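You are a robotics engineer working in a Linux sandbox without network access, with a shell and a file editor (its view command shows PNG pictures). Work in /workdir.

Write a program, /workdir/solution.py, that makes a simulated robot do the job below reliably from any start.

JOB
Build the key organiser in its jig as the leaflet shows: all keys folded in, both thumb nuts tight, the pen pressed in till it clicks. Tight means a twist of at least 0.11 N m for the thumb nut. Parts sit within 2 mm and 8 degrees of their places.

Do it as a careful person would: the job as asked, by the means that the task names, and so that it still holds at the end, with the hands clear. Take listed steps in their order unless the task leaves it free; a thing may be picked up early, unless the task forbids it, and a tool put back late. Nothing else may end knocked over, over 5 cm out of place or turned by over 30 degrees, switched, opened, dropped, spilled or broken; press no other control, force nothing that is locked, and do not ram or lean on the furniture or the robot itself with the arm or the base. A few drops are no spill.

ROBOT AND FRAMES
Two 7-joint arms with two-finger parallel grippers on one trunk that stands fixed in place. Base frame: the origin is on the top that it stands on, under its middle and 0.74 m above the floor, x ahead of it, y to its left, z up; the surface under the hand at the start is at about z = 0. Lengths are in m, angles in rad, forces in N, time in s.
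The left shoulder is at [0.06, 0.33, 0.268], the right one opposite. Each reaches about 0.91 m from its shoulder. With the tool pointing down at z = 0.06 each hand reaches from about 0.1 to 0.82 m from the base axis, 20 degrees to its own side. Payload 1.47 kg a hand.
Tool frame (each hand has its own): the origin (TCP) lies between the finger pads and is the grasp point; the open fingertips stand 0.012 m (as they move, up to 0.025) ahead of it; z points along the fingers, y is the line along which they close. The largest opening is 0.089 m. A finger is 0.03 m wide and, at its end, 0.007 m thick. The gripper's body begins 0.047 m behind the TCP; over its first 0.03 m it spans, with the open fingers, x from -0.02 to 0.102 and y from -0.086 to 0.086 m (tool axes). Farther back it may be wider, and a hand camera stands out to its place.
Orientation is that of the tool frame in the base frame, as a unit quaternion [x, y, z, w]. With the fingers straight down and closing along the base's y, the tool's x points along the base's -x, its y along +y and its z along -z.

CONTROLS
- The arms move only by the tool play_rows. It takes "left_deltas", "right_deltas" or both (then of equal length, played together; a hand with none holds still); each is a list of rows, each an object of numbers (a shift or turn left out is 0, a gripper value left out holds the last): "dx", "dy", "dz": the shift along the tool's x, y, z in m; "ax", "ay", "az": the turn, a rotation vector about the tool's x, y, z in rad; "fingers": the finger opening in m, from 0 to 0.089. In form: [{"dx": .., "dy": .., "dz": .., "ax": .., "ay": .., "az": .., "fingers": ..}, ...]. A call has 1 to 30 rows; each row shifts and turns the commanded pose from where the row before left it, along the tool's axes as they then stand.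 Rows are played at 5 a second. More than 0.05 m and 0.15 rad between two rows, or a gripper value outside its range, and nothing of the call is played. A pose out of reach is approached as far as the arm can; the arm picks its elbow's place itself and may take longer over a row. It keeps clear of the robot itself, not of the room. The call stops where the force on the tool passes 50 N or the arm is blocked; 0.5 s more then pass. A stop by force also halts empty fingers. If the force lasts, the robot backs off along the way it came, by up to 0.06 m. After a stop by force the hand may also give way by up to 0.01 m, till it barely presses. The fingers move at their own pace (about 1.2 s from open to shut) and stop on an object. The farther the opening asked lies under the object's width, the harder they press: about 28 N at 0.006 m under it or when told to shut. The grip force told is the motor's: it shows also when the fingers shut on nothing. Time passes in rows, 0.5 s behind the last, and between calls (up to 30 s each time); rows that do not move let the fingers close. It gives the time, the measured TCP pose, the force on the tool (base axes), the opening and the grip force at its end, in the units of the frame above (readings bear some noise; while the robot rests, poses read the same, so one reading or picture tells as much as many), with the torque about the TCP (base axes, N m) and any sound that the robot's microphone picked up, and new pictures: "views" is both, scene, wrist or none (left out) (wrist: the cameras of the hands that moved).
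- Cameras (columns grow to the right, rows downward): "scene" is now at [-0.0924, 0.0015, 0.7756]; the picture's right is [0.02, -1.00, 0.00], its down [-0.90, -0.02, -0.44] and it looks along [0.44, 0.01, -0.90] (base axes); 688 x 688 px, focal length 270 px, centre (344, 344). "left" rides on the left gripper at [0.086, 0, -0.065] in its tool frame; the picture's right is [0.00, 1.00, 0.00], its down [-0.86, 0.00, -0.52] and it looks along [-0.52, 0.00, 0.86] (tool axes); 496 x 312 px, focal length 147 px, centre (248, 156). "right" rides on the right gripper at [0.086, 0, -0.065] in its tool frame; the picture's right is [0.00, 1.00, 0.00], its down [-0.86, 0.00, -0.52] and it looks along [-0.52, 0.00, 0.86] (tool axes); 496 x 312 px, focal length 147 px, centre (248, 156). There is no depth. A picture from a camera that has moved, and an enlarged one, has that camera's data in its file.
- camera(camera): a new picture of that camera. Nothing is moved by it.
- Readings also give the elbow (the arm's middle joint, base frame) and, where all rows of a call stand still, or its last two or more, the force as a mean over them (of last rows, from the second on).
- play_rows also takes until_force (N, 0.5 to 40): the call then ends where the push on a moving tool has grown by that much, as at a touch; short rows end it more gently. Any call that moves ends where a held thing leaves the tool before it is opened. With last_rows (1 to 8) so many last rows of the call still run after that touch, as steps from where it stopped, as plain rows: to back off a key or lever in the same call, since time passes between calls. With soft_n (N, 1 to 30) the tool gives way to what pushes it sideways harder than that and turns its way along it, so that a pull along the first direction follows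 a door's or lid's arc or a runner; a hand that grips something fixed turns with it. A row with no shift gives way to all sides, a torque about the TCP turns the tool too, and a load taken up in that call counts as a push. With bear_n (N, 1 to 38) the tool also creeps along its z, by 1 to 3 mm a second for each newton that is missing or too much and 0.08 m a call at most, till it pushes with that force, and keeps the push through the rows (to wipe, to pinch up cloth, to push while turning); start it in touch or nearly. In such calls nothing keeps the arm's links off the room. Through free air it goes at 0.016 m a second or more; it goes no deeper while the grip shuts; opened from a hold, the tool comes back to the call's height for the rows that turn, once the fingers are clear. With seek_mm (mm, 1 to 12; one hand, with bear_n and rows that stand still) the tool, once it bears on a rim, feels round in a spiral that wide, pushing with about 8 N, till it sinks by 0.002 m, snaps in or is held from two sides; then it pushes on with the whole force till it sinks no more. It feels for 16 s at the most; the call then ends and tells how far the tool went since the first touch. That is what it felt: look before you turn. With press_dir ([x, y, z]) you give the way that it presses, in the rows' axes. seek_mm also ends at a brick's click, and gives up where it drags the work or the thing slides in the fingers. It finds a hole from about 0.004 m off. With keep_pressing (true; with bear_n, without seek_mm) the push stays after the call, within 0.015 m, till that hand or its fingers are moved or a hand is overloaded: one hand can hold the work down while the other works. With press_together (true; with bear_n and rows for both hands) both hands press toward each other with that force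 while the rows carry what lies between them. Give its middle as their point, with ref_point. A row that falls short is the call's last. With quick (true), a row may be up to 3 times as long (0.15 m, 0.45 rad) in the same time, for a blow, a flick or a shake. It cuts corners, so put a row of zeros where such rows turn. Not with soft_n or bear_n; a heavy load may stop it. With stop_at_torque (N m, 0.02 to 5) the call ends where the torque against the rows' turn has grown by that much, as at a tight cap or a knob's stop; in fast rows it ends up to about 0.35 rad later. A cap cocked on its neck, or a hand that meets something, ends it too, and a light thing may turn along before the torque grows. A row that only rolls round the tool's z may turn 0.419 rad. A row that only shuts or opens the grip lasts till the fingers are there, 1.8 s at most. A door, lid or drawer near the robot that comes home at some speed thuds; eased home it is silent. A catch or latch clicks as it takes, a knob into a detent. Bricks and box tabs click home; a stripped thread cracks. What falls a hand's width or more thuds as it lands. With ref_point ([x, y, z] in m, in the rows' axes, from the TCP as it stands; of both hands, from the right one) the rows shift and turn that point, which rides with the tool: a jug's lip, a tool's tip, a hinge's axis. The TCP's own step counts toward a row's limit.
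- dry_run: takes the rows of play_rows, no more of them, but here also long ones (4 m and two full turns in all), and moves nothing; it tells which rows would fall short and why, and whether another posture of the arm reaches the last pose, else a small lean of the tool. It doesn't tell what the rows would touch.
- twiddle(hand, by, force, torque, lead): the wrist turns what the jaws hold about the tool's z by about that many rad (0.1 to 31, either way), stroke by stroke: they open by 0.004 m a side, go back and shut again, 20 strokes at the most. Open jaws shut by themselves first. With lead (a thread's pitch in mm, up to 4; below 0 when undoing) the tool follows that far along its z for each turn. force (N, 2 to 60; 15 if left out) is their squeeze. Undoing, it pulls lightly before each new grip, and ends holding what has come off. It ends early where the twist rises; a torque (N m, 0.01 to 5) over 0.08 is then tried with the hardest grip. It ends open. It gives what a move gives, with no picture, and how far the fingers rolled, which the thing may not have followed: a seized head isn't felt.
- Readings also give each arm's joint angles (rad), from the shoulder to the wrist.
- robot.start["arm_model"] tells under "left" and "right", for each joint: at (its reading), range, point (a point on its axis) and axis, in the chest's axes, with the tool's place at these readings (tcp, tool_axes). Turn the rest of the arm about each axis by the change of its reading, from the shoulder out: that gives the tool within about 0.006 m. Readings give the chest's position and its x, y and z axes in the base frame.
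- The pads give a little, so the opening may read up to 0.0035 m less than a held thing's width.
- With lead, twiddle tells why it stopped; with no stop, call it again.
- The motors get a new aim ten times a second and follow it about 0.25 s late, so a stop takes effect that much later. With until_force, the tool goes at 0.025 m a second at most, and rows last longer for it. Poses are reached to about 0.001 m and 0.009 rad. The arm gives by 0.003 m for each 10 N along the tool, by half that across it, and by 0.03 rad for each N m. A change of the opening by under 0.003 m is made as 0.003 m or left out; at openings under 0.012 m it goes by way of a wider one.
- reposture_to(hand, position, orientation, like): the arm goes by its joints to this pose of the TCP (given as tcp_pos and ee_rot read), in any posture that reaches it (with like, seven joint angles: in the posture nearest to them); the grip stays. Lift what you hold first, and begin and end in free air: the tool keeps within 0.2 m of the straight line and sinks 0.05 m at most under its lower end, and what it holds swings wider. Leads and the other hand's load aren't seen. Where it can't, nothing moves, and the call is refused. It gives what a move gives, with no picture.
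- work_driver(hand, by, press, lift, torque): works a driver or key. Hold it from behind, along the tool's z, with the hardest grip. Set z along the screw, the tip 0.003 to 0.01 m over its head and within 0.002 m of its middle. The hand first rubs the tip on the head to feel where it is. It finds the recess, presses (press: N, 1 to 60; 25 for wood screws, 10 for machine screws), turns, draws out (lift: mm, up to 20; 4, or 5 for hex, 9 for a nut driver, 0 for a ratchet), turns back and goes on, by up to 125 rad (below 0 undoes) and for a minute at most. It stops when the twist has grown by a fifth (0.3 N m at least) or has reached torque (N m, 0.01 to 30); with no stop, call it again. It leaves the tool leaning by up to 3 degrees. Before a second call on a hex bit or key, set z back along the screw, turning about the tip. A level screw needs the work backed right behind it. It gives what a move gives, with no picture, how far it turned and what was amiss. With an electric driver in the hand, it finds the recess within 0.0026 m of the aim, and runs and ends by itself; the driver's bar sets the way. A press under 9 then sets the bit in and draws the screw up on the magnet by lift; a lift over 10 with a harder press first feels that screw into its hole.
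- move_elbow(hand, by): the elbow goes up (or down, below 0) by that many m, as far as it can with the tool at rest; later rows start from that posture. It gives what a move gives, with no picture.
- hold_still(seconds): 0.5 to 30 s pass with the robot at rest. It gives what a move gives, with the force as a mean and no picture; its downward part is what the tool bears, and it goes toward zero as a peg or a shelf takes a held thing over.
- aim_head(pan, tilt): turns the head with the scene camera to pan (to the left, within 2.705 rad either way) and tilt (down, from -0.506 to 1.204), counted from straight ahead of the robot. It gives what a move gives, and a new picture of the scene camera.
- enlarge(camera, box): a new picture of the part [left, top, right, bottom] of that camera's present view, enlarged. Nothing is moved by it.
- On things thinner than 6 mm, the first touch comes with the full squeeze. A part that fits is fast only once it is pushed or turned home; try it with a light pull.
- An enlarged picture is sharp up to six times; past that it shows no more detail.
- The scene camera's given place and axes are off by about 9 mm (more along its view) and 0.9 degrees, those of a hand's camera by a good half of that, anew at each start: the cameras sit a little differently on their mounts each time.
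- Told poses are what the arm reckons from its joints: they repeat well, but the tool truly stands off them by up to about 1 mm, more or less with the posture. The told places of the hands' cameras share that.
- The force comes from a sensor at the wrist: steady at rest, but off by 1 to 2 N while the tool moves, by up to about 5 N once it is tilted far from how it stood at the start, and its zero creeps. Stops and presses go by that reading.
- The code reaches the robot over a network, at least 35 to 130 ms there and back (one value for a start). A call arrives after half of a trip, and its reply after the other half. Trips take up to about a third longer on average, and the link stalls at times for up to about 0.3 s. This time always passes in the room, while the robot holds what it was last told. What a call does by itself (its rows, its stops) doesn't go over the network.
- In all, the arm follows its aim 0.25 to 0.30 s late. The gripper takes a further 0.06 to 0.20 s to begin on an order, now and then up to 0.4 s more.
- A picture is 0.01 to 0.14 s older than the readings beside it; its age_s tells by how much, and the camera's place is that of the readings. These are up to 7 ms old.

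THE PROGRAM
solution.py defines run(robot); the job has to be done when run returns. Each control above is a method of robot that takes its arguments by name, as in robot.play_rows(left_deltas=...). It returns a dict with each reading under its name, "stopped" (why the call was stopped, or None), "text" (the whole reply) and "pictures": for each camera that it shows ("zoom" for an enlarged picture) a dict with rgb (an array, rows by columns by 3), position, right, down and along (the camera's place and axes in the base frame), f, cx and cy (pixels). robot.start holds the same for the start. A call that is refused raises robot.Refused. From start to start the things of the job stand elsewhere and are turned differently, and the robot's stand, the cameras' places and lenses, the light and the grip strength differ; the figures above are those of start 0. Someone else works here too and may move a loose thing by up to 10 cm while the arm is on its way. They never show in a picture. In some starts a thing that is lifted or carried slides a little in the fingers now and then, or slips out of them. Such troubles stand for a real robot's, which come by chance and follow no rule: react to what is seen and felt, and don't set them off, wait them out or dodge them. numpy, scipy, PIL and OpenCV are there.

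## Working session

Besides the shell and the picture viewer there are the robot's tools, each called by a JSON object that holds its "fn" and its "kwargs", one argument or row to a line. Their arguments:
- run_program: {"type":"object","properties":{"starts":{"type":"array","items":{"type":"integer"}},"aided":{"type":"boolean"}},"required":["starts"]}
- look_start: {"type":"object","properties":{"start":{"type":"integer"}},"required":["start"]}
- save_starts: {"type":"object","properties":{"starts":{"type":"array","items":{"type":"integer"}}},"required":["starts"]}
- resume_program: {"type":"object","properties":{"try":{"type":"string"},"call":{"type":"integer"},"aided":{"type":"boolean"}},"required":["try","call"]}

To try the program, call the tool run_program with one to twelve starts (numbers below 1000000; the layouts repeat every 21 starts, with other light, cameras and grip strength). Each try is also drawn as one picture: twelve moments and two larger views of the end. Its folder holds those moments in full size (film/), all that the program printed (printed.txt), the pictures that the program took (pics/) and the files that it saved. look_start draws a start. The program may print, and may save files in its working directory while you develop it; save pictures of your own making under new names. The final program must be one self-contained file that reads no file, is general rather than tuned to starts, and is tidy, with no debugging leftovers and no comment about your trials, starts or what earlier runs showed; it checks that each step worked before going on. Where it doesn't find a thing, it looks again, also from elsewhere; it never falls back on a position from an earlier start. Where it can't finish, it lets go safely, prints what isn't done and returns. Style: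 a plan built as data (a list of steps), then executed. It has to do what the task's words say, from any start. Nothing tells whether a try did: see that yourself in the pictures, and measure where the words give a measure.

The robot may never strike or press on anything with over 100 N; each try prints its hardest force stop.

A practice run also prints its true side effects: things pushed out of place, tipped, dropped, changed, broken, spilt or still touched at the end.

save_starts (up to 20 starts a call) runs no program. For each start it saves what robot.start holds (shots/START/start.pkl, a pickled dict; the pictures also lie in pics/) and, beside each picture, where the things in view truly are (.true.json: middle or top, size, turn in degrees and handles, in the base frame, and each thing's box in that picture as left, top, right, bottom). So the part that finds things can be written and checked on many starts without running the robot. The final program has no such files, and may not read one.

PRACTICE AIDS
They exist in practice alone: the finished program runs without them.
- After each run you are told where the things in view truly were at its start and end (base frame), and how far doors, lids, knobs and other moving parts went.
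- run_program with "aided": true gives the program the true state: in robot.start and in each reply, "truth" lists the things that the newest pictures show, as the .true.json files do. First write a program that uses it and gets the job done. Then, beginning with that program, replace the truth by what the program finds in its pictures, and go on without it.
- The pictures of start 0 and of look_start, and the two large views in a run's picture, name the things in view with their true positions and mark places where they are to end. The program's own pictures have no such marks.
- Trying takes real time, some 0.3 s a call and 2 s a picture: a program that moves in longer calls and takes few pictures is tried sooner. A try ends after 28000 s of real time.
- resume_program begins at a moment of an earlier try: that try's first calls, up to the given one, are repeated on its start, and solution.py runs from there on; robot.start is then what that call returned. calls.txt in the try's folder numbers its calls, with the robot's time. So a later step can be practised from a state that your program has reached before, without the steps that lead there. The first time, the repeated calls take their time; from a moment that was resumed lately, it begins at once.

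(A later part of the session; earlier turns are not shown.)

```bash
cd /workdir; cat src/j_job.py
```

```text
# ---------------------------------------------------------------- the work

TIGHT, THREAD_LEAD = 0.16, 0.8
PRESSES = 24, 30, 36
ATTEMPTS = 10


class Builder:
    """Fetches the parts and puts them in their places."""

    def __init__(self, robot, plan):
        self.arms = []
        self.arms += [Arm(robot, name, self.arms) for name in ("left", "right")]
        self.mover = Mover(self.arms)
        self.scene = Scene(self.arms, self.mover, [step.kind for step in plan])

    def do(self, step):
        """Does a step, trying again where something goes amiss, and tells if it is done."""
        self.mover.failures = []
        for _ in range(ATTEMPTS):
            try:
                step.method(self, self.fetch(step), step)
                return True
            except Dropped as dropped:
                print(dropped)
                self.scene.lose(dropped.thing)
            except Trouble as trouble:
                print(trouble)
                self.mover.shun_newest()
                for arm in self.arms:
                    if arm.held:
                        arm.held.misses += 1
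        return False

    def seats(self, step):
        """The equal poses of a step's part in its place."""
        return [self.scene.base @ step.seat @ spin for spin in step.kind.turns]

    # ---- getting a part into a hand

    def fetch(self, step):
        """Gets the step's part into a hand in a hold that lets it go to its place: that arm."""
        for _ in range(6):
            arm = next((arm for arm in self.arms if arm.held), None) or self.pick(self.scene.find(step.kind), step)
            if arm.held.use == LAY or arm.held.misses > 1:
                self.lay_down(arm)
            elif arm.held.use == PASS:
                self.hand_over(arm)
            else:
                return arm
        raise Trouble(f"the {step.kind.name} could not be brought into a good hold")

    def pick(self, thing, step):
        """Looks at a thing from near and takes it: the arm that holds it."""
        arm = chosen = None
        thorough = False
        for looks in range(6):
            options = options_for(thing, self.scene.solids(thing), thorough)
            option = chosen and self.at_hand(arm, chosen, options, fussy=looks < 2)
            if option:
                self.take(arm, thing, option)
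                return arm
            try:
                arm, chosen = self.go_over(options[:400 if thorough else 70], step)
            except Trouble as trouble:
                if thorough:
                    self.scene.doubt(thing)
                    raise Trouble(f"the {thing.kind.name} cannot be taken: {trouble}") from None
                thorough, chosen = True, None
                continue
            if abs(arm.gap - chosen.hold.opening) > 3 * MM:
                arm.grip(chosen.hold.opening)
            self.scene.confirm(arm, thing)
        raise Trouble(f"the {thing.kind.name} looks different each time")

    def at_hand(self, arm, chosen, options, fussy):
        """The best option that the hand, brought here for the chosen one, can take from where it is, if it is good enough."""
        leeway, dearer = ((20 * MM, 16 * DEG), 1) if fussy else ((30 * MM, 25 * DEG), 4)
        for option in options:
            if fussy and (chosen.use not in (option.use, LAY) or min(option.cost, chosen.cost) > options[0].cost + 3):
                continue
            if (option.cost < chosen.cost + dearer and np.less(apart(option.tool, chosen.tool), leeway).all()
                    and self.mover.can_reach(arm, option.tool)):
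                return option
        return None

    def go_over(self, options, step):
        """Brings a hand above the best of the options that it can carry through: the arm and the option."""
        if not options:
            raise Trouble("there is no room for the fingers")
        costs = np.array([[option.cost for option in options]] * 2)
        direct = [index for index, option in enumerate(options) if option.use == FIT]
        seats = self.seats(step)[::1 + len(step.kind.turns) // 5]
        for arm, row in zip(self.arms, costs):
            if direct:
                ends = np.array([[seat @ options[index].hold.tool] for index in direct for seat in seats])
                row[direct] += self.mover.postures(arm, ends)[1].reshape(len(direct), -1).min(1)
        stranded = [options[index]._replace(use=LAY) for index in direct]
        costs = np.c_[costs, np.array([[option.cost + 5 for option in stranded]] * 2)]
        options = options + stranded
        chains = [[hoisted(option.tool @ slid(z=-40 * MM)), option.tool @ slid(z=-14 * MM), option.tool] for option in options]
        arm, index = self.mover.go_to_best(chains, costs)
        return arm, options[index]

    def take(self, arm, thing, option):
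        """Closes the hand on a thing and lifts it."""
        arm.reach(option.tool @ slid(z=-12 * MM), gap=option.hold.opening)
        try:
            self.close_on(arm, thing, option)
        except Trouble:
            self.scene.lose(thing)
            raise
        self.scene.loose.remove(thing)
        arm.held = thing
        if not self.scene.is_threaded(thing):
            arm.move(shifted(arm.aim, 12 * MM * Z), stride=6 * MM)
            self.mover.rise(arm)

    def close_on(self, arm, thing, option):
        """Feels the last of the way to a hold and shuts the fingers; where that fails, draws back."""
        hold, back = option.hold, option.tool @ slid(z=-25 * MM)
        if arm.feel(option.tool @ slid(z=option.on_floor * 3 * MM), 3) and (inverse(arm.tool) @ option.tool)[2, 3] > 3 * MM:
            arm.move(back)
            raise Trouble(f"the fingers met something on their way to the {thing.kind.name}")
        if option.on_floor and bite(hold) < 2.5 * MM:
            arm.bear(4, gap=0)
        else:
            arm.grip(0)
        if not (0.4 * hold.width if hold.use == LAY else hold.width - 4.5 * MM) < arm.gap < hold.width + 2.5 * MM:
            arm.grip(hold.opening)
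            arm.move(back)
            raise Trouble(f"the fingers did not close on the {thing.kind.name} as they should")
        thing.grip, thing.hold, thing.use, thing.misses = inverse(arm.tool) @ thing.frame, hold, option.use, 0
        thing.grip[1, 3] -= (thing.grip @ hold.tool)[1, 3]

    def sight_held(self, arm, view):
        """Renews the grip of the thing in the hand from a picture."""
        thing = arm.held
        merit, grip = gripped(thing.shape, thing.grip, thing.hold.face.mean(0), view.seen_from(view.tool))
        if merit < 0.3:
            raise Trouble(f"the {thing.kind.name} does not sit in the fingers as it should")
        thing.grip, thing.frame = grip, view.tool @ grip

    def lay_down(self, arm):
        """Sets the thing in the hand down on a free spot of the table, as upright as may be."""
        thing, width = arm.held, arm.held.hold.width
        frame, _ = laid(thing.shape, inverse(thing.grip), width)
        reach = np.linalg.norm(thing.shape.points - thing.shape.middle, axis=1).max()
        spots = np.array([(x, y, 10 * MM) for x in np.arange(0.2, 0.42, 0.02) for y in np.arange(-0.5, 0.5, 0.02)])
        solids = self.scene.solids() + [(each.shape, each.frame) for each in self.mover.standing]
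        room = np.min([shape.distance(apply(inverse(where), spots)) for shape, where in solids], axis=0) - reach
        prices = 6 * shortfall(room, 55 * MM) + 3 * np.linalg.norm(spots - (0.33, arm.chain.shoulder[1] / 4, 0), axis=1)
        chains, costs = [], []
        for index in np.argsort(prices)[:12:2]:
            for yaw in np.arange(12) * 30 * DEG:
                place = level(spots[index] * (1, 1, 0), yaw) @ shifted(frame, -apply(frame, thing.shape.middle) * (1, 1, 0))
                tool = place @ inverse(thing.grip)
                chains.append([hoisted(tool, thing), shifted(tool, 8 * MM * Z), tool])
                room = clearances(hand(width, width + SPARE), [shifted(tool, 3 * MM * Z)], solids)[0]
                costs.append(prices[index] + 50 * shortfall(room, 2 * MM))
        _, index = self.mover.go_to_best(chains, costs, [arm])
        arm.move(chains[index][1])
        arm.feel(shifted(chains[index][2], -4 * MM * Z), 2.5)
        arm.let_go(width + SPARE)
        arm.move(arm.aim @ slid(z=-20 * MM))
        self.mover.rise(arm)
        if tilt_of(thing.frame) < 40 * DEG:
            thing.frame = righted(thing.frame)
        thing.frame = thing.kind.tidy(shifted(thing.frame, -Z * apply(thing.frame, thing.shape.points)[:, 2].min()))
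        self.scene.loose.append(thing)

    def hand_over(self, giver):
        """Passes the thing in the air to the other hand, which takes it as it must be held."""
        thing, taker = giver.held, giver.other
        first = thing.hold._replace(tool=inverse(thing.grip))
        meetings = [(frame, hold) for hold in second_holds(thing.kind, first)[:6]
                    for frame in meeting_poses(first.tool, hold.tool, -np.sign(giver.chain.shoulder[1]))]
        if not meetings:
            thing.use = LAY
            return
        takes = np.array([[frame @ hold.tool @ slid(z=-back * MM) for back in (90, 0)] for frame, hold in meetings])
        postures, costs = self.mover.postures(taker, takes)
        costs += [hold_cost(hold) + max(tool[2, 2], 0) for (_, hold), tool in zip(meetings, takes[:, 1])]
        _, index = self.mover.go_to_best([[frame @ first.tool] for frame, _ in meetings], costs, [giver])
        hold = meetings[index][1]
        self.mover.travel(taker, takes[index, 0], postures[index], beside=True)
        taker.grip(hold.opening)
        views, others = [], giver.screens(giver.tool, giver.gap)
        for aside, back in ((25 * MM, 75 * MM), (0, 35 * MM)):
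            taker.reach(thing.frame @ hold.tool @ slid(0, aside, -back))
            views.append(taker.snap(box_round(thing.shape, thing.frame, 6 * MM), 5))
        merit, frame = tracked(thing.shape, thing.frame, views, NEARLY * 0.6, others)
        frame = aligned(thing.kind, frame if merit > 0.3 else thing.frame, views, others)
        taken = Thing(thing.kind, refine(thing.shape, frame, views, (1.5, 0.8, 0.6), others, thing.frame, KNOWN))
        taker.reach(taken.frame @ hold.tool @ slid(z=-14 * MM))
        self.close_on(taker, taken, Option(0, FIT, hold, taken.frame @ hold.tool, False))
        giver.let_go(first.width + SPARE)
        taker.held = taken
        giver.move(giver.aim @ slid(z=-80 * MM))
        taker.move(taker.aim @ slid(z=-40 * MM))

    # ---- putting a part in its place

    def present(self, arm, step):
        """Holds the part beside and above its place and sees both in one picture: the tool's pose for that place."""
        thing, scene = arm.held, self.scene
        for _ in range(3):
            chains, costs = [], []
            for seat in self.seats(step):
                goal = seat @ inverse(thing.grip)
                above = hoisted(shifted(goal, (step.entry + 16) * MM * Z), thing)
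                hidden, tool = min((self.hindrance(arm, above @ slid(x * MM, y * MM)) + math.hypot(x, y) / 150, (x, y))
                                   for x in (0, -20, -40) for y in (0, 25, -25, 36, -36))
                chains.append([hoisted(above @ slid(*np.array(tool) * MM), thing), shifted(goal, step.entry * MM * Z), goal])
                costs.append(hidden)
            self.mover.go_to_best(chains, costs, [arm])
            view = arm.snap(np.vstack([box_round(JIG, scene.jig.frame, 2 * MM), box_round(thing.shape, thing.frame, 4 * MM)]), 4)
            self.sight_held(arm, view)
            if scene.sight_jig(view):
                return self.goal_for(arm, step)
            print("the jig is not where it was")
            scene.find_jig()
        raise Trouble("the jig cannot be made out from near")

    def hindrance(self, arm, tool):
        """The share of the posts' tops that the camera would not see from this pose."""
        points = apply(self.scene.base, POSTS.skin[POSTS.skin[:, 2] > 22 * MM][::3])
        return 3 * (1 - arm.sight(tool).shows(points, [(arm.held.shape, tool @ arm.held.grip)], 15).mean())

    def goal_for(self, arm, step):
        thing = arm.held
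        seat = min(self.seats(step), key=lambda each: apart(each, thing.frame)[1])
        if thing.kind.round:
            seat = pose(seat[:3, 3], righted(thing.frame)[:3, :3])
        return seat @ inverse(thing.grip)

    def lower(self, arm, step, force):
        """Lowers the part into its place till it touches: how far above its seat it then is, in mm."""
        goal = self.present(arm, step)
        arm.reach(shifted(goal, (step.entry + 13) * MM * Z))
        arm.feel(shifted(goal, -2.5 * MM * Z), force)
        return self.height(arm, step)

    def height(self, arm, step):
        return (arm.held.frame[2, 3] - self.seats(step)[0][2, 3]) / MM

    def release(self, arm):
        """Opens the hand and draws it back."""
        thing = arm.let_go(arm.held.hold.width + 10 * MM)
        self.draw_back(arm)
        return thing

    def draw_back(self, arm):
        arm.move(arm.tool @ slid(z=-12 * MM), hoisted(arm.tool @ slid(z=-45 * MM)))

    def inspect(self, arm, step, thing):
        """Books a part as built if a picture, or else two from different sides, show it in its place."""
        scene, views = self.scene, []
        scene.book(thing, min(self.seats(step), key=lambda each: apart(each, thing.frame)[1]))
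        for _ in range(2):
            arm = self.look_down_at(thing.centre, yaw_of(arm.tool)) if views else arm
            views.append(arm.snap(box_round(JIG, scene.jig.frame, 2 * MM), 4))
            scene.sight_jig(views[-1])
            if scene.is_seated(thing, views[-1]):
                return
        seen = recognise(thing.kind, thing.frame, views, ROUGHLY, scene.screens(thing))
        if seen.merit < CONFIRMED or not any(lies_at(seen, seat) for seat in self.seats(step)):
            scene.unbook(thing, seen)
            raise Trouble(f"the {thing.kind.name} does not lie as it should")

    def look_down_at(self, place, unlike):
        yaws = np.arange(12) * 30 * DEG
        goals = [[down_at(np.r_[place[:2], 0.11], yaw)] for yaw in yaws]
        return self.mover.go_to_best(goals, 2 - 2 * np.cos(yaws - unlike))[0]

    def drop_in(self, arm, step):
        """For the post scale, which goes into the pocket as far as the fingers let it and sinks the rest."""
        if self.lower(arm, step, 3) > step.entry - 0.55 and arm.held.misses:
            arm.bear(6, seek_mm=2)
        if self.height(arm, step) > step.entry - 0.55:
            arm.move(shifted(arm.aim, 10 * MM * Z))
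            raise Trouble("the post scale caught on the pocket's rim")
        self.inspect(arm, step, self.release(arm))

    def slide_on(self, arm, step):
        """For parts that go down over the posts; one that lands on a post's top feels round for it."""
        thing, firm = arm.held, bite(arm.held.hold) > 2.5 * MM
        early = self.lower(arm, step, 5 if firm else 2.5) - step.entry
        if early > -4 and firm:
            arm.bear(6, seek_mm=3)
        if self.height(arm, step) > step.entry - 4:
            thing.grip = inverse(arm.tool) @ shifted(thing.frame, -np.clip(early + 0.4, -2.5, 2.5) * MM * Z)
            arm.move(shifted(arm.aim, 10 * MM * Z))
            raise Trouble(f"the {step.kind.name} missed the post")
        self.inspect(arm, step, self.release(arm))

    def screw_on(self, arm, step):
        """Sets a nut on its post and turns it down till the wrist feels the twist asked for."""
        if not self.scene.is_threaded(arm.held):
            if self.lower(arm, step, 3) > step.entry - 1:
                arm.bear(6, seek_mm=2)
            else:
                arm.bear(4)
        place = self.goal_for(arm, step)[:3, 3] + 1.5 * MM * Z
        nut, arm.held = arm.held, None
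        for _ in range(6):
            stopped = arm.call("twiddle", hand=arm.name, by=31, force=25, torque=TIGHT, lead=THREAD_LEAD)["stopped"]
            if "torque" in str(stopped) or arm.gap < nut.hold.width + 4 * MM:
                break
            arm.move(pose(place, righted(arm.aim @ FINGERS_DOWN)[:3, :3]) @ FINGERS_DOWN)
        self.draw_back(arm)
        if "torque" not in str(stopped):
            raise Dropped(nut)
        self.inspect(arm, step, nut)

    def press_in(self, arm, step):
        """Presses the pen into its slot till it clicks: by its tab, and failing that with shut fingers."""
        arm.clicked = False
        if self.lower(arm, step, 3) > step.entry + 4:
            arm.move(shifted(arm.aim, 10 * MM * Z))
            raise Trouble("the pen came down on a nut")
        arm.bear(PRESSES[0], seek_mm=3)
        pen = self.release(arm)
        if not arm.clicked:
            self.inspect(arm, step, pen)
            if not self.push_home(pen):
                self.scene.unbook(pen, Thing(A_PEN, pen.frame, SURE))
                raise Trouble("the pen did not click")

    def push_home(self, pen):
        """Presses on the tab of the pen in its slot, ever harder, and tells if it clicked."""
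        tools = [pen.frame @ spin @ slid(z=TAB_TOP * MM + fingertip(0)) @ FINGERS_DOWN for spin in pen.kind.turns]
        arm, index = self.mover.go_to_best([[hoisted(tool), tool] for tool in tools])
        arm.clicked = False
        arm.grip(0)
        arm.reach(shifted(tools[index], 8 * MM * Z))
        arm.feel(shifted(tools[index], -2 * MM * Z), 2)
        for force in PRESSES:
            if not arm.clicked:
                arm.bear(force)
        self.draw_back(arm)
        return arm.clicked

    def finish(self):
        """Sets down what is still held and takes both hands clear."""
        for arm in self.arms:
            try:
                if arm.held:
                    self.lay_down(arm)
                arm.move(shifted(arm.aim, Z * max(0.15 - arm.aim[2, 3], 0.001)))
            except (Trouble, Dropped) as trouble:
                print(trouble)


# ---------------------------------------------------------------- the plan

Step = namedtuple("Step", "words kind seat entry method")


def seat_at(post, height):
    """A pose on the post scale, in mm: on one of its posts with x pointing inward, or (post 0) in its middle."""
    return level(np.array([post * POST_AT, 0, height]) * MM, math.pi * (post > 0))


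def over_posts(words, kind, height, posts=(0,)):
    return [Step(words, kind, seat_at(post, height), POST_TOP - height, Builder.slide_on) for post in posts]


PLAN = [
    Step("lay the post scale in the jig's pocket", A_POST_SCALE, seat_at(0, 0), 4.6, Builder.drop_in),
    *over_posts("put a brass key on its post, folded in", A_BRASS_KEY, 6.8, (1, -1)),
    *over_posts("put the liner on the posts", A_LINER, 9.0),
    *over_posts("put a steel key on its post, folded in", A_STEEL_KEY, 11.0, (1, -1)),
    *over_posts("put a spacer ring on its post", A_RING, 13.2, (1, -1)),
    *over_posts("put the pen scale on the posts, slot up", A_PEN_SCALE, 16.2),
    *[Step("screw a thumb nut on tight", A_NUT, seat_at(post, 30.2), 7.8, Builder.screw_on) for post in (1, -1)],
    Step("press the pen in till it clicks", A_PEN, seat_at(0, 22.7), 4.5, Builder.press_in),
]


def run(robot):
    builder, left = Builder(robot, PLAN), list(PLAN)
    try:
        builder.scene.survey()
        while left and builder.do(left[0]):
            print("done:", left.pop(0).words)
    except Trouble as trouble:
        print(trouble)
    builder.finish()
    for step in left:
        print("NOT DONE:", step.words)
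```

```bash
cd /workdir; cat src/i_holds.py; cat src/g_motion.py
```

```text
# ---------------------------------------------------------------- ways to hold the parts

FIT, PASS, LAY = "goes to its place", "is passed to the other hand", "is laid down elsewhere"
Hold = namedtuple("Hold", "tool width opening face cost use")
Option = namedtuple("Option", "cost use hold tool on_floor")
MOST_LEAN, LAYING_LEANS = 52 * DEG, (38, 25, 12, 0)
LEAST_BITE, SPARE = 1.3 * MM, 13 * MM
ACROSS, ALONG, ROUND = attitudes([0, 180]), attitudes([90, 270]), attitudes(range(0, 360, 30))
OVERTURNED = attitudes([0, 180], (180, 0))
LEANS, ANY_LEAN = (0, 15, -15, 26, -26, 36, -36), range(-180, 180, 10)
SLIDES = (0, 4, -4, 7, -7, 9, -9, 11, -11, 13, -13)


@lru_cache(maxsize=None)
def hand(width, opening):
    """The room that the hand takes while its fingers close from opening to width."""
    shape = Shape()
    for side in (1, -1):
        for half, inner, outer, end, radius in ((16, 0.5, 6.9, 0, 3.6), (8, 6.9, 13.9, -6.4, 7.9)):
            outline = [*oblong(2 * half, 90, radius, y=end - 45, steps=3)[:8], (half, end - 45), (-half, end - 45)]
            shape.solid([(x, side * (gap / MM / 2 + y), fingertip(gap) / MM + z)
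                         for gap in (width, opening) for y in (inner, outer) for x, z in outline])
    return shape.join(linkage(opening), np.eye(4)).join(BULK, np.eye(4))


def bite(hold):
    """How far within the pads' edges the held face reaches."""
    x, _, z = apply(inverse(hold.tool), hold.face).T
    run = np.array([x[-2] - x[0], z[-2] - z[0]])
    slant = np.abs(unit(run)).sum() if np.linalg.norm(run) > 3 * MM else 1
    return slant * np.minimum(15 * MM - np.abs(x), fingertip(hold.width) - 1.5 * MM - z).max()


def holds(width, at, patch, ways, depth, leans=LEANS, slides=SLIDES, cost=0.0, floor=None, use=PASS):
    """Holds on two faces that lie width apart, all in mm and degrees.

    The faces' patch is so long and high round the point at. Each way turns the tool about that point, a lean turns
    it about the line of closing, a slide shifts it sideways, and the fingertips pass the point by depth at most.
    Holds with a floor, a height that the fingers end above, are those in which the thing can go to its place."""
    tip, result = fingertip(width * MM), []
    face = np.array([(u, 0, v) for u in np.linspace(-0.5, 0.5, 41) for v in (-0.5, 0.5)]) * np.insert(patch, 1, 0) * MM
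    ends = np.array([(x, 0, z) for x, z in oblong(32, 20, 3.6, y=tip / MM - 10)]) * MM
    for way, lean, slide in itertools.product(ways, leans, slides):
        frame = pose(np.array(at) * MM, way)
        tool = frame @ FINGERS_DOWN @ spun(Y, lean * DEG) @ slid(slide * MM, 0, depth * MM - tip)
        price = cost + abs(slide) / 25
        if floor is not None:
            tool = shifted(tool, Z * max(floor * MM - apply(tool, ends)[:, 2].min(), 0))
            price += abs(lean) / 35
        result.append(Hold(tool, width * MM, width * MM + SPARE, apply(frame, face), price, use if floor is None else FIT))
    return [hold for hold in result if bite(hold) > LEAST_BITE]


def plate_holds(height, depth, ways=ACROSS, **options):
    return [hold for x in (0, 14, -14, 28, -28, 42, -42)
            for hold in holds(26, (x, 0, height), (12, 2), ways, depth, slides=(0, 10, -10), cost=abs(x) / 60, **options)]


def rough_holds(thing):
    """Holds on a thing's outermost points wherever two of them face each other: good enough to lay it elsewhere."""
    result = []
    for yaw, lean in itertools.product(range(0, 360, 15), (0, 22, -22, 40, -40)):
        frame = inverse(thing.frame) @ down_at(thing.centre, yaw * DEG) @ spun(Y, lean * DEG)
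        points = apply(inverse(frame), thing.shape.edges[:, :3])
        for x in np.arange(points[:, 0].min() - 11 * MM, points[:, 0].max() + 12 * MM, 4 * MM):
            between = points[np.abs(points[:, 0] - x) < 16 * MM]
            low, high = between[:, 1].min(), between[:, 1].max()
            one, other = (between[np.abs(between[:, 1] - side) < 0.6 * MM] for side in (low, high))
            width = max(round((high - low) / MM), 2) * MM
            skews = np.linalg.norm((one[:, None] - other)[..., ::2], axis=-1) / width
            depths = np.maximum(one[:, None, 2], other[:, 2])
            i, j = np.unravel_index(np.argmin(skews + depths / (8 * MM)), skews.shape)
            touch = np.array([(one[i, 0] + other[j, 0]) / 2, (low + high) / 2, depths[i, j]])
            if skews[i, j] < 0.75 and width < 70 * MM:
                tool = frame @ slid(x, touch[1], touch[2] + 5 * MM - fingertip(width))
                cost = 1 + 2 * skews[i, j] + np.linalg.norm(touch) / (50 * MM)
                result.append(Hold(tool, width, width + SPARE, apply(frame, [touch, touch]), cost, LAY))
    return [hold for hold in result if bite(hold) > LEAST_BITE]


def key_holds(ways, **options):
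    return (holds(22, (0, 0, 1.1), (6, 2.2), ways, 5.5, **options)
            + holds(7.8, (28, 0, 1.1), (12, 2.2), ways, 4, cost=1.2, **options))


KEY_HOLDS = (key_holds(ACROSS, floor=-4.4) + key_holds(OVERTURNED)
             + holds(54.8, (16.4, -1, 1.1), (1, 2.2), ALONG, 5.5, slides=SLIDES[:7], cost=1.5, floor=-4.4))
HOLDS = {
    A_POST_SCALE: (plate_holds(5, 3, floor=2) + plate_holds(1, 5, OVERTURNED)
                   + [hold for x in (POST_AT, -POST_AT)
                      for hold in holds(5, (x, 0, 24), (2, 4), ROUND, 10, slides=(0,), cost=1.6, floor=8)
                      + holds(5, (x, 0, 22), (2, 4), ALONG, 10, ANY_LEAN, (0, 8, -8), cost=1.6)]),
    A_BRASS_KEY: KEY_HOLDS,
    A_STEEL_KEY: KEY_HOLDS,
    A_LINER: plate_holds(1, 5.5, floor=-4.5),
    A_RING: holds(18, (0, 0, 1.5), (1, 3), ROUND, 5, floor=-3.5),
    A_PEN_SCALE: (plate_holds(7, 7, floor=0) + plate_holds(1, 7, OVERTURNED)
                  + holds(8, (0, 0, 4), (12, 20), attitudes([0, 180], (90, 0), (-90, 0)), 3, cost=1)),
    A_NUT: (holds(19.6, (0, 0, 3), (1, 2), ROUND, 6, (0,), (0,), floor=-3)
            + holds(19.6, (0, 0, 2), (1, 2), ROUND, 5, ANY_LEAN, (0, 5, -5, 9, -9), use=LAY)
            + holds(12, (0, 0, 0), (6, 6), attitudes(range(0, 360, 90)) @ turn(Y, 90 * DEG) @ turn(Z, 90 * DEG), 4,
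                    slides=(0,), cost=2, use=LAY)),
    A_PEN: (holds(6, (0, 0, 8.5), (10, 2), ACROSS, 4, slides=(0, 8, -8), floor=4.5)
            + holds(62, (-1.1, 0, 0), (0, 0), ALONG, 6, ANY_LEAN)),
}


def clearances(shape, tools, solids):
    """The least room between the shape, at each of these poses, and the solids or the table."""
    tools, middle = np.array(tools), np.mean(tools, axis=0)[:3, 3]
    own = shape.points @ tools[:, :3, :3].transpose(0, 2, 1) + tools[:, None, :3, 3]
    room = own[..., 2].min(1)
    for solid, frame in solids:
        points = apply(frame, solid.skin)
        points = points[np.linalg.norm(points - middle, axis=1) < 0.11]
        if len(points):
            local = ((points - tools[:, None, :3, 3]) @ tools[:, :3, :3]).astype(np.float32)
            room = np.min([room, shape.distance(local).min(1), solid.distance(apply(inverse(frame), own)).min(1)], axis=0)
    return room


def laid(shape, tool, width):
    """The shape's pose on the table, as near upright as a hand at this pose on it can set it down, and a cost.

    That counts the tilt that is left and how far the shape is still to fall because the fingers touch first."""
    choices = []
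    for lean in LAYING_LEANS:
        excess = max(math.acos(np.clip(-tool[2, 2], -1, 1)) - lean * DEG, 0)
        frame = spun(unit(np.cross(tool[:3, 2], -Z) + 1e-6 * tool[:3, 1]), excess)
        own = apply(frame, shape.points)[:, 2].min()
        fall = max(own - apply(frame @ tool, hand(width, width).points)[:, 2].min(), 0)
        choices.append((shifted(frame, Z * (fall - own)), (excess / (25 * DEG)) ** 2 / (1 + excess) + fall / (3 * MM)))
    return min(choices, key=lambda choice: choice[1])


def cleared(frame, candidates, solids, spare, wanted=0.0):
    """Those of the holds that keep a bite when drawn up out of the solids, so drawn up, with the room round them."""
    result = []
    for width in sorted({hold.width for hold in candidates}):
        group, shape = [hold for hold in candidates if hold.width == width], hand(width, width + spare)
        for _ in range(5):
            if not group:
                break
            rooms = clearances(shape, [frame @ hold.tool for hold in group], solids) - wanted
            free = [(hold._replace(opening=width + spare), room) for hold, room in zip(group, rooms) if room > -0.05 * MM]
            if free:
                above = clearances(shape, [shifted(frame @ hold.tool, 3 * MM * Z) for hold, _ in free], solids)
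                result += [(hold, room, side_room) for (hold, room), side_room in zip(free, above)]
            group = [hold._replace(tool=shifted(hold.tool, -room * frame[2, :3]))
                     for hold, room in zip(group, rooms) if room <= -0.05 * MM]
            group = [hold for hold in group if bite(hold) > LEAST_BITE]
    return result


def hold_cost(hold):
    return hold.cost + 3 * MM / bite(hold) - 0.5


def second_holds(kind, first):
    """The holds in which the other hand can take over a thing from the first hold, the best first."""
    frame = slid(z=1)
    giver = [(hand(first.width, first.width + SPARE), frame @ first.tool)]
    takes = [hold for hold in HOLDS[kind] if hold.use == FIT and hold.tool[:3, 2] @ first.tool[:3, 2] < 0.4]
    return sorted((hold for hold, _, _ in cleared(frame, takes, giver, SPARE, 3.5 * MM) if bite(hold) > 2.4 * MM), key=hold_cost)


def options_for(thing, solids, thorough):
    """The holds that can be taken on a thing where it lies, the best of each direction, and what to do after each.

    Unless it is to be thorough, the search ends as soon as there are some good ones."""
    options, best = [], {}
    usable = [hold for hold in HOLDS[thing.kind] if (thing.frame @ hold.tool)[2, 2] < -math.cos(MOST_LEAN)]
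    for group in ([hold for hold in usable if hold.use == FIT], [hold for hold in usable if hold.use != FIT], None):
        for spare, extra in ((SPARE, 0), (SPARE / 2, 1)):
            if thorough or sum(option.cost < (2.5 if option.use == FIT else 2) for option in options) < 4:
                for hold, room, side_room in cleared(thing.frame, rough_holds(thing) if group is None else group, solids, spare):
                    tool = thing.frame @ hold.tool
                    cost = (hold_cost(hold) + extra + 2 * shortfall(side_room, 2.4 * MM)
                            + (math.acos(min(-tool[2, 2], 1)) / (50 * DEG)) ** 2)
                    options.append(Option(cost, hold.use, hold, tool, room < 0.8 * MM))
    for option in sorted(options, key=lambda each: each.cost):
        best.setdefault((option.use, tuple(option.hold.tool[:3, :3].round(2).ravel() + 0)), option)
    return sorted((planned(thing, option) for option in best.values()), key=lambda each: each.cost)


def planned(thing, option):
    """Adds to an option's cost what has to follow it."""
    if option.use == FIT:
        return option
    for hold in second_holds(thing.kind, option.hold)[:1] if option.use == PASS else ():
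        return option._replace(cost=option.cost + hold_cost(hold) + 2)
    return option._replace(use=LAY, cost=option.cost + 4 + laid(thing.shape, option.hold.tool, option.hold.width)[1])


def meeting_poses(first, second, side):
    """Poses in the air for a thing on which two tools lie so, with the second one toward that side of the robot."""
    across = unit(first[:3, 2] - second[:3, 2])
    facing = Rotation.align_vectors([side * Y], [across])[0].as_matrix()
    return [pose((x, 0, 0.2), turn(Z, yaw * DEG) @ turn(Y, spin * DEG) @ facing)
            for x in (0.24, 0.32) for yaw in (0, 25, -25) for spin in range(0, 360, 30)]


# ---------------------------------------------------------------- choosing postures and ways

TRAVEL_FLOOR = 65 * MM
SHELF_EDGE, SHELF_HEIGHT = 0.35, 0.655
TWISTS = (0.0, 0.6, -0.6, 1.1, -1.1)
HAND_POINTS = np.vstack([oblong(44, 2 * half, x=0) @ np.eye(2, 3) + (0, 0, z)
                         for half, z in ((30, 25), (55, 15), (87, -40))] + [BULK.points / MM]) * MM


def down_at(position, yaw):
    """The tool pointing down; at a yaw of zero its camera is on the robot's side."""
    return level(position, yaw) @ FINGERS_DOWN


def hoisted(tool, thing=None):
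    """The tool raised, if need be, till the hand and what it holds are above the travel floor."""
    points = HAND_POINTS if thing is None else np.vstack([HAND_POINTS, apply(thing.grip, thing.shape.points)])
    return shifted(tool, Z * max(TRAVEL_FLOOR + 2 * MM - apply(tool, points)[:, 2].min(), 0))


def shortfall(room, wanted):
    return np.maximum(wanted - room, 0) / wanted


class Mover:
    """Plans and makes the arms' long moves, clear of the leaflet, the shelves, the room's sides and each other."""

    def __init__(self, arms):
        self.arms = arms
        self.standing, self.failures, self.newest = [], [], []
        self.sides = [-0.45, 0.45]

    def rooms(self, arm, joints, beside=False):
        """For each posture, the room above the travel floor, to what stands tall, to the robot and to the sides.

        Of the other arm only the foot counts, unless this one is to work beside it."""
        tools, balls, radii = arm.chain.tool(joints), arm.chain.balls(joints), arm.chain.radii
        points = HAND_POINTS
        if arm.held:
            points = np.vstack([points, apply(arm.held.grip, arm.held.shape.points[::3])])
        points = points @ tools[..., :3, :3].swapaxes(-1, -2) + tools[..., None, :3, 3]
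        tall = (np.maximum(SHELF_EDGE - balls[..., 0], SHELF_HEIGHT - balls[..., 2]) - radii).min(-1)
        for thing in self.standing:
            back = inverse(thing.frame)
            tall = np.minimum(tall, thing.shape.distance(apply(back, points)).min(-1))
            tall = np.minimum(tall, (thing.shape.distance(apply(back, balls)) - radii)[..., ARM].min(-1))
        others = arm.other.chain.balls(arm.other.joints)
        fixed = arm.chain.room(balls, others, slice(None)) - 15 * MM if beside else arm.chain.room(balls, others, COLUMN)
        wide = np.minimum(balls[..., 1] - self.sides[0], self.sides[1] - balls[..., 1]) - radii
        wide[..., SHOULDER] += 35 * MM
        return np.stack([points[..., 2].min(-1) - TRAVEL_FLOOR, tall - 20 * MM,
                         np.minimum(arm.chain.own_room(balls), fixed), wide[..., MOVING].min(-1)], -1)

    def postures(self, arm, goals):
        """For chains of goals (n by steps by 4 by 4), the best postures along each, and their costs."""
        count, steps = goals.shape[:2]
        chain = arm.chain
        goals = np.tile(goals, (len(TWISTS), 1, 1, 1))
        joints = np.vstack([chain.seeds(goals[:count, 0], twist) for twist in TWISTS])
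        cost, found = 0.4 * np.abs(joints[:, 2]), []
        for step in range(steps):
            joints, reached = chain.solve(goals[:, step], joints, 8 if step else 14)
            _, tall, own, wide = self.rooms(arm, joints).T
            strain = (shortfall(chain.margins(joints), np.array([0.3, 0.3, 0.3, 0.15, 0.3, 0.3, 0.7])) ** 2).sum(1)
            strain += shortfall(joints[:, 5], 0.3) + 2 * shortfall(own, 40 * MM) ** 2 + 30 * np.maximum(-wide, 0)
            cost += 400 * np.maximum(-wide - 15 * MM, 0)
            cost += strain / steps + np.where(reached & (own > 0) & (tall > -16 * MM) & (wide > -50 * MM), 0, np.inf)
            if found:
                cost[np.abs(joints - found[-1]).max(1) > 1.2] = np.inf
            found.append(joints)
        cost = (cost + 0.03 * np.abs(found[0] - arm.joints).max(1)).reshape(-1, count)
        best = cost.argmin(0) * count + np.arange(count)
        return np.stack(found, 1)[best], cost.min(0)

    def can_reach(self, arm, goal):
        """Whether the arm gets to a goal nearby without swinging its elbow."""
        joints, reached = arm.chain.solve(goal[None], arm.joints[None], margin=0.015)
        return reached[0] and (self.rooms(arm, joints)[0, 1:] > np.array([-22, -6, -55]) * MM).all()

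    def way(self, arm, end):
        """Postures to pass on the way to end, the last being end itself."""
        chain, begin = arm.chain, arm.joints
        floor = np.minimum(self.rooms(arm, np.array([begin, end]), beside=True).min(0), 0) - 4 * MM
        middles = np.array([begin + share * (end - begin) for share in (0.5, 0.15, 0.85)])
        detours = sorted(itertools.product((0, -0.07, -0.14, 0.07), (0, 0.05, 0.11, 0.2, -0.06, -0.13)), key=np.linalg.norm)
        ways = [[end]]
        for ahead, up in detours[1:]:
            vias, reached = chain.solve(np.array([shifted(tool, (ahead, 0, up)) for tool in chain.tool(middles)]), middles)
            ways += [[via, end] for via in vias[reached]] + [[vias[1], vias[2], end]] * int(reached[1:].all())
        strays = np.random.default_rng(0).normal(size=(120, 7)) * np.linspace(0.1, 0.7, 120)[:, None]
        vias = np.resize(middles, strays.shape) + strays
        ways += [[via, end] for via in vias[chain.margins(vias).min(1) > 0.1]]
        for leeway in (0, 12 * MM):
            for stops in ways:
                samples = np.vstack([np.linspace(a, b, 16) for a, b in zip([begin] + stops, stops)])
                if (self.rooms(arm, samples, beside=True) >= floor - leeway).all():
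                    return stops
        raise Trouble(f"no clear way for the {arm.name} arm")

    def make_way(self, arm, postures):
        """Parks the other arm where it leaves room for these postures of this one, and if it can for the way there."""
        other, swept = arm.other, arm.chain.balls(np.vstack([np.linspace(arm.joints, postures[0], 16), postures]))
        present = arm.chain.room(swept, other.chain.balls(other.joints))
        if present.min() > 45 * MM:
            return
        shoulder = other.chain.shoulder
        bearings = np.sign(shoulder[1]) * np.array([-15, 0, 20, 45, 70]) * DEG
        spots = np.array([[down_at((shoulder[0] + reach * math.cos(bearing), shoulder[1] + reach * math.sin(bearing), z),
                                   bearing + yaw)]
                          for bearing in bearings for reach, z in ((0.3, 0.3), (0.22, 0.33), (0.4, 0.25))
                          for yaw in (math.pi, 2, -2)])
        joints, costs = self.postures(other, spots)
        rooms = np.array([arm.chain.room(swept, balls) for balls in other.chain.balls(joints[:, 0])])
        costs += 5 * shortfall(rooms.min(1), 0.12) + 5 * shortfall(rooms[:, 15:].min(1), 40 * MM)
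        costs[(rooms[:, 15:].min(1) < 5 * MM) | (rooms.min(1) < present.min() + 5 * MM)] = np.inf
        for best in np.argsort(costs)[:min(6, np.isfinite(costs).sum())]:
            try:
                return self.follow(other, self.way(other, joints[best, 0]), spots[best, 0])
            except Trouble:
                continue
        if present[15:].min() < 5 * MM:
            raise Trouble(f"the {other.name} arm cannot make way")

    def follow(self, arm, stops, goal):
        for joints in stops[:-1]:
            arm.swing_to(arm.chain.tool(joints), joints)
        arm.swing_to(goal, stops[-1])

    def rise(self, arm):
        """Takes the hand straight up to the travel floor, and away from an arm's foot if that is near."""
        goal = hoisted(arm.aim, arm.held)
        if goal[2, 3] > arm.aim[2, 3] + 4 * MM:
            arm.move(goal)
        for each in self.arms:
            away = (goal[:3, 3] - each.foot[:3, 3]) * (1, 1, 0)
            if np.linalg.norm(away) < 0.15:
                arm.move(shifted(goal, 0.18 * unit(away) - away))

    def step_aside(self, arm):
        """Moves the hand a little, diagonally to its own axes, to the side where it has room."""
        goals = np.array([hoisted(arm.aim @ slid(x * MM, y * MM)) for x, y in ((-25, 27), (-25, -27), (18, 30), (18, -30))])
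        joints, reached = arm.chain.solve(goals, np.tile(arm.joints, (len(goals), 1)))
        rooms = self.rooms(arm, joints, beside=True)[:, 1:].min(1)
        arm.move(goals[np.argmax(np.minimum(rooms, 10 * MM) + reached)])

    def travel(self, arm, goal, postures, beside=False):
        """Takes the tool to goal in the first of the postures; the others are those that it will need there."""
        self.rise(arm)
        self.rise(arm.other)
        if not beside:
            self.make_way(arm, postures)
        self.follow(arm, self.way(arm, postures[0]), goal)

    def go_to_best(self, options, costs=0.0, arms=None):
        """Travels to the first goal of the cheapest chain of goals that an arm can follow: the arm and its index."""
        options, arms = np.array(options), arms or self.arms
        joints, strains = zip(*(self.postures(arm, options) for arm in arms))
        costs, trouble = np.array(strains) + costs, Trouble("the place is out of reach")
        for _ in range(10):
            shunned = np.zeros_like(costs)
            for failed, goal in self.failures:
                if failed in arms:
                    unlike = np.abs((options[:, -1] - goal) * (1, 1, 1, 10)).max((1, 2))
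                    shunned[arms.index(failed)] += 3 * shortfall(unlike, 0.6) ** 2
            which, index = np.unravel_index(np.argmin(costs + shunned), costs.shape)
            if costs[which, index] == np.inf:
                break
            arm, costs[which, index] = arms[which], np.inf
            self.newest = [(arm, options[index, -1])]
            try:
                self.travel(arm, options[index, 0], joints[which][index])
                if options.shape[1] == 1 or arm.can_move(*options[index, 1:]):
                    return arm, index
            except Trouble as newest:
                trouble = newest
            costs[which] += 0.7
            self.shun_newest()
        raise trouble

    def shun_newest(self):
        """Notes that the goal last chosen led to trouble, so that others are preferred to it and its like."""
        self.failures, self.newest = self.failures[-11:] + self.newest, []
```

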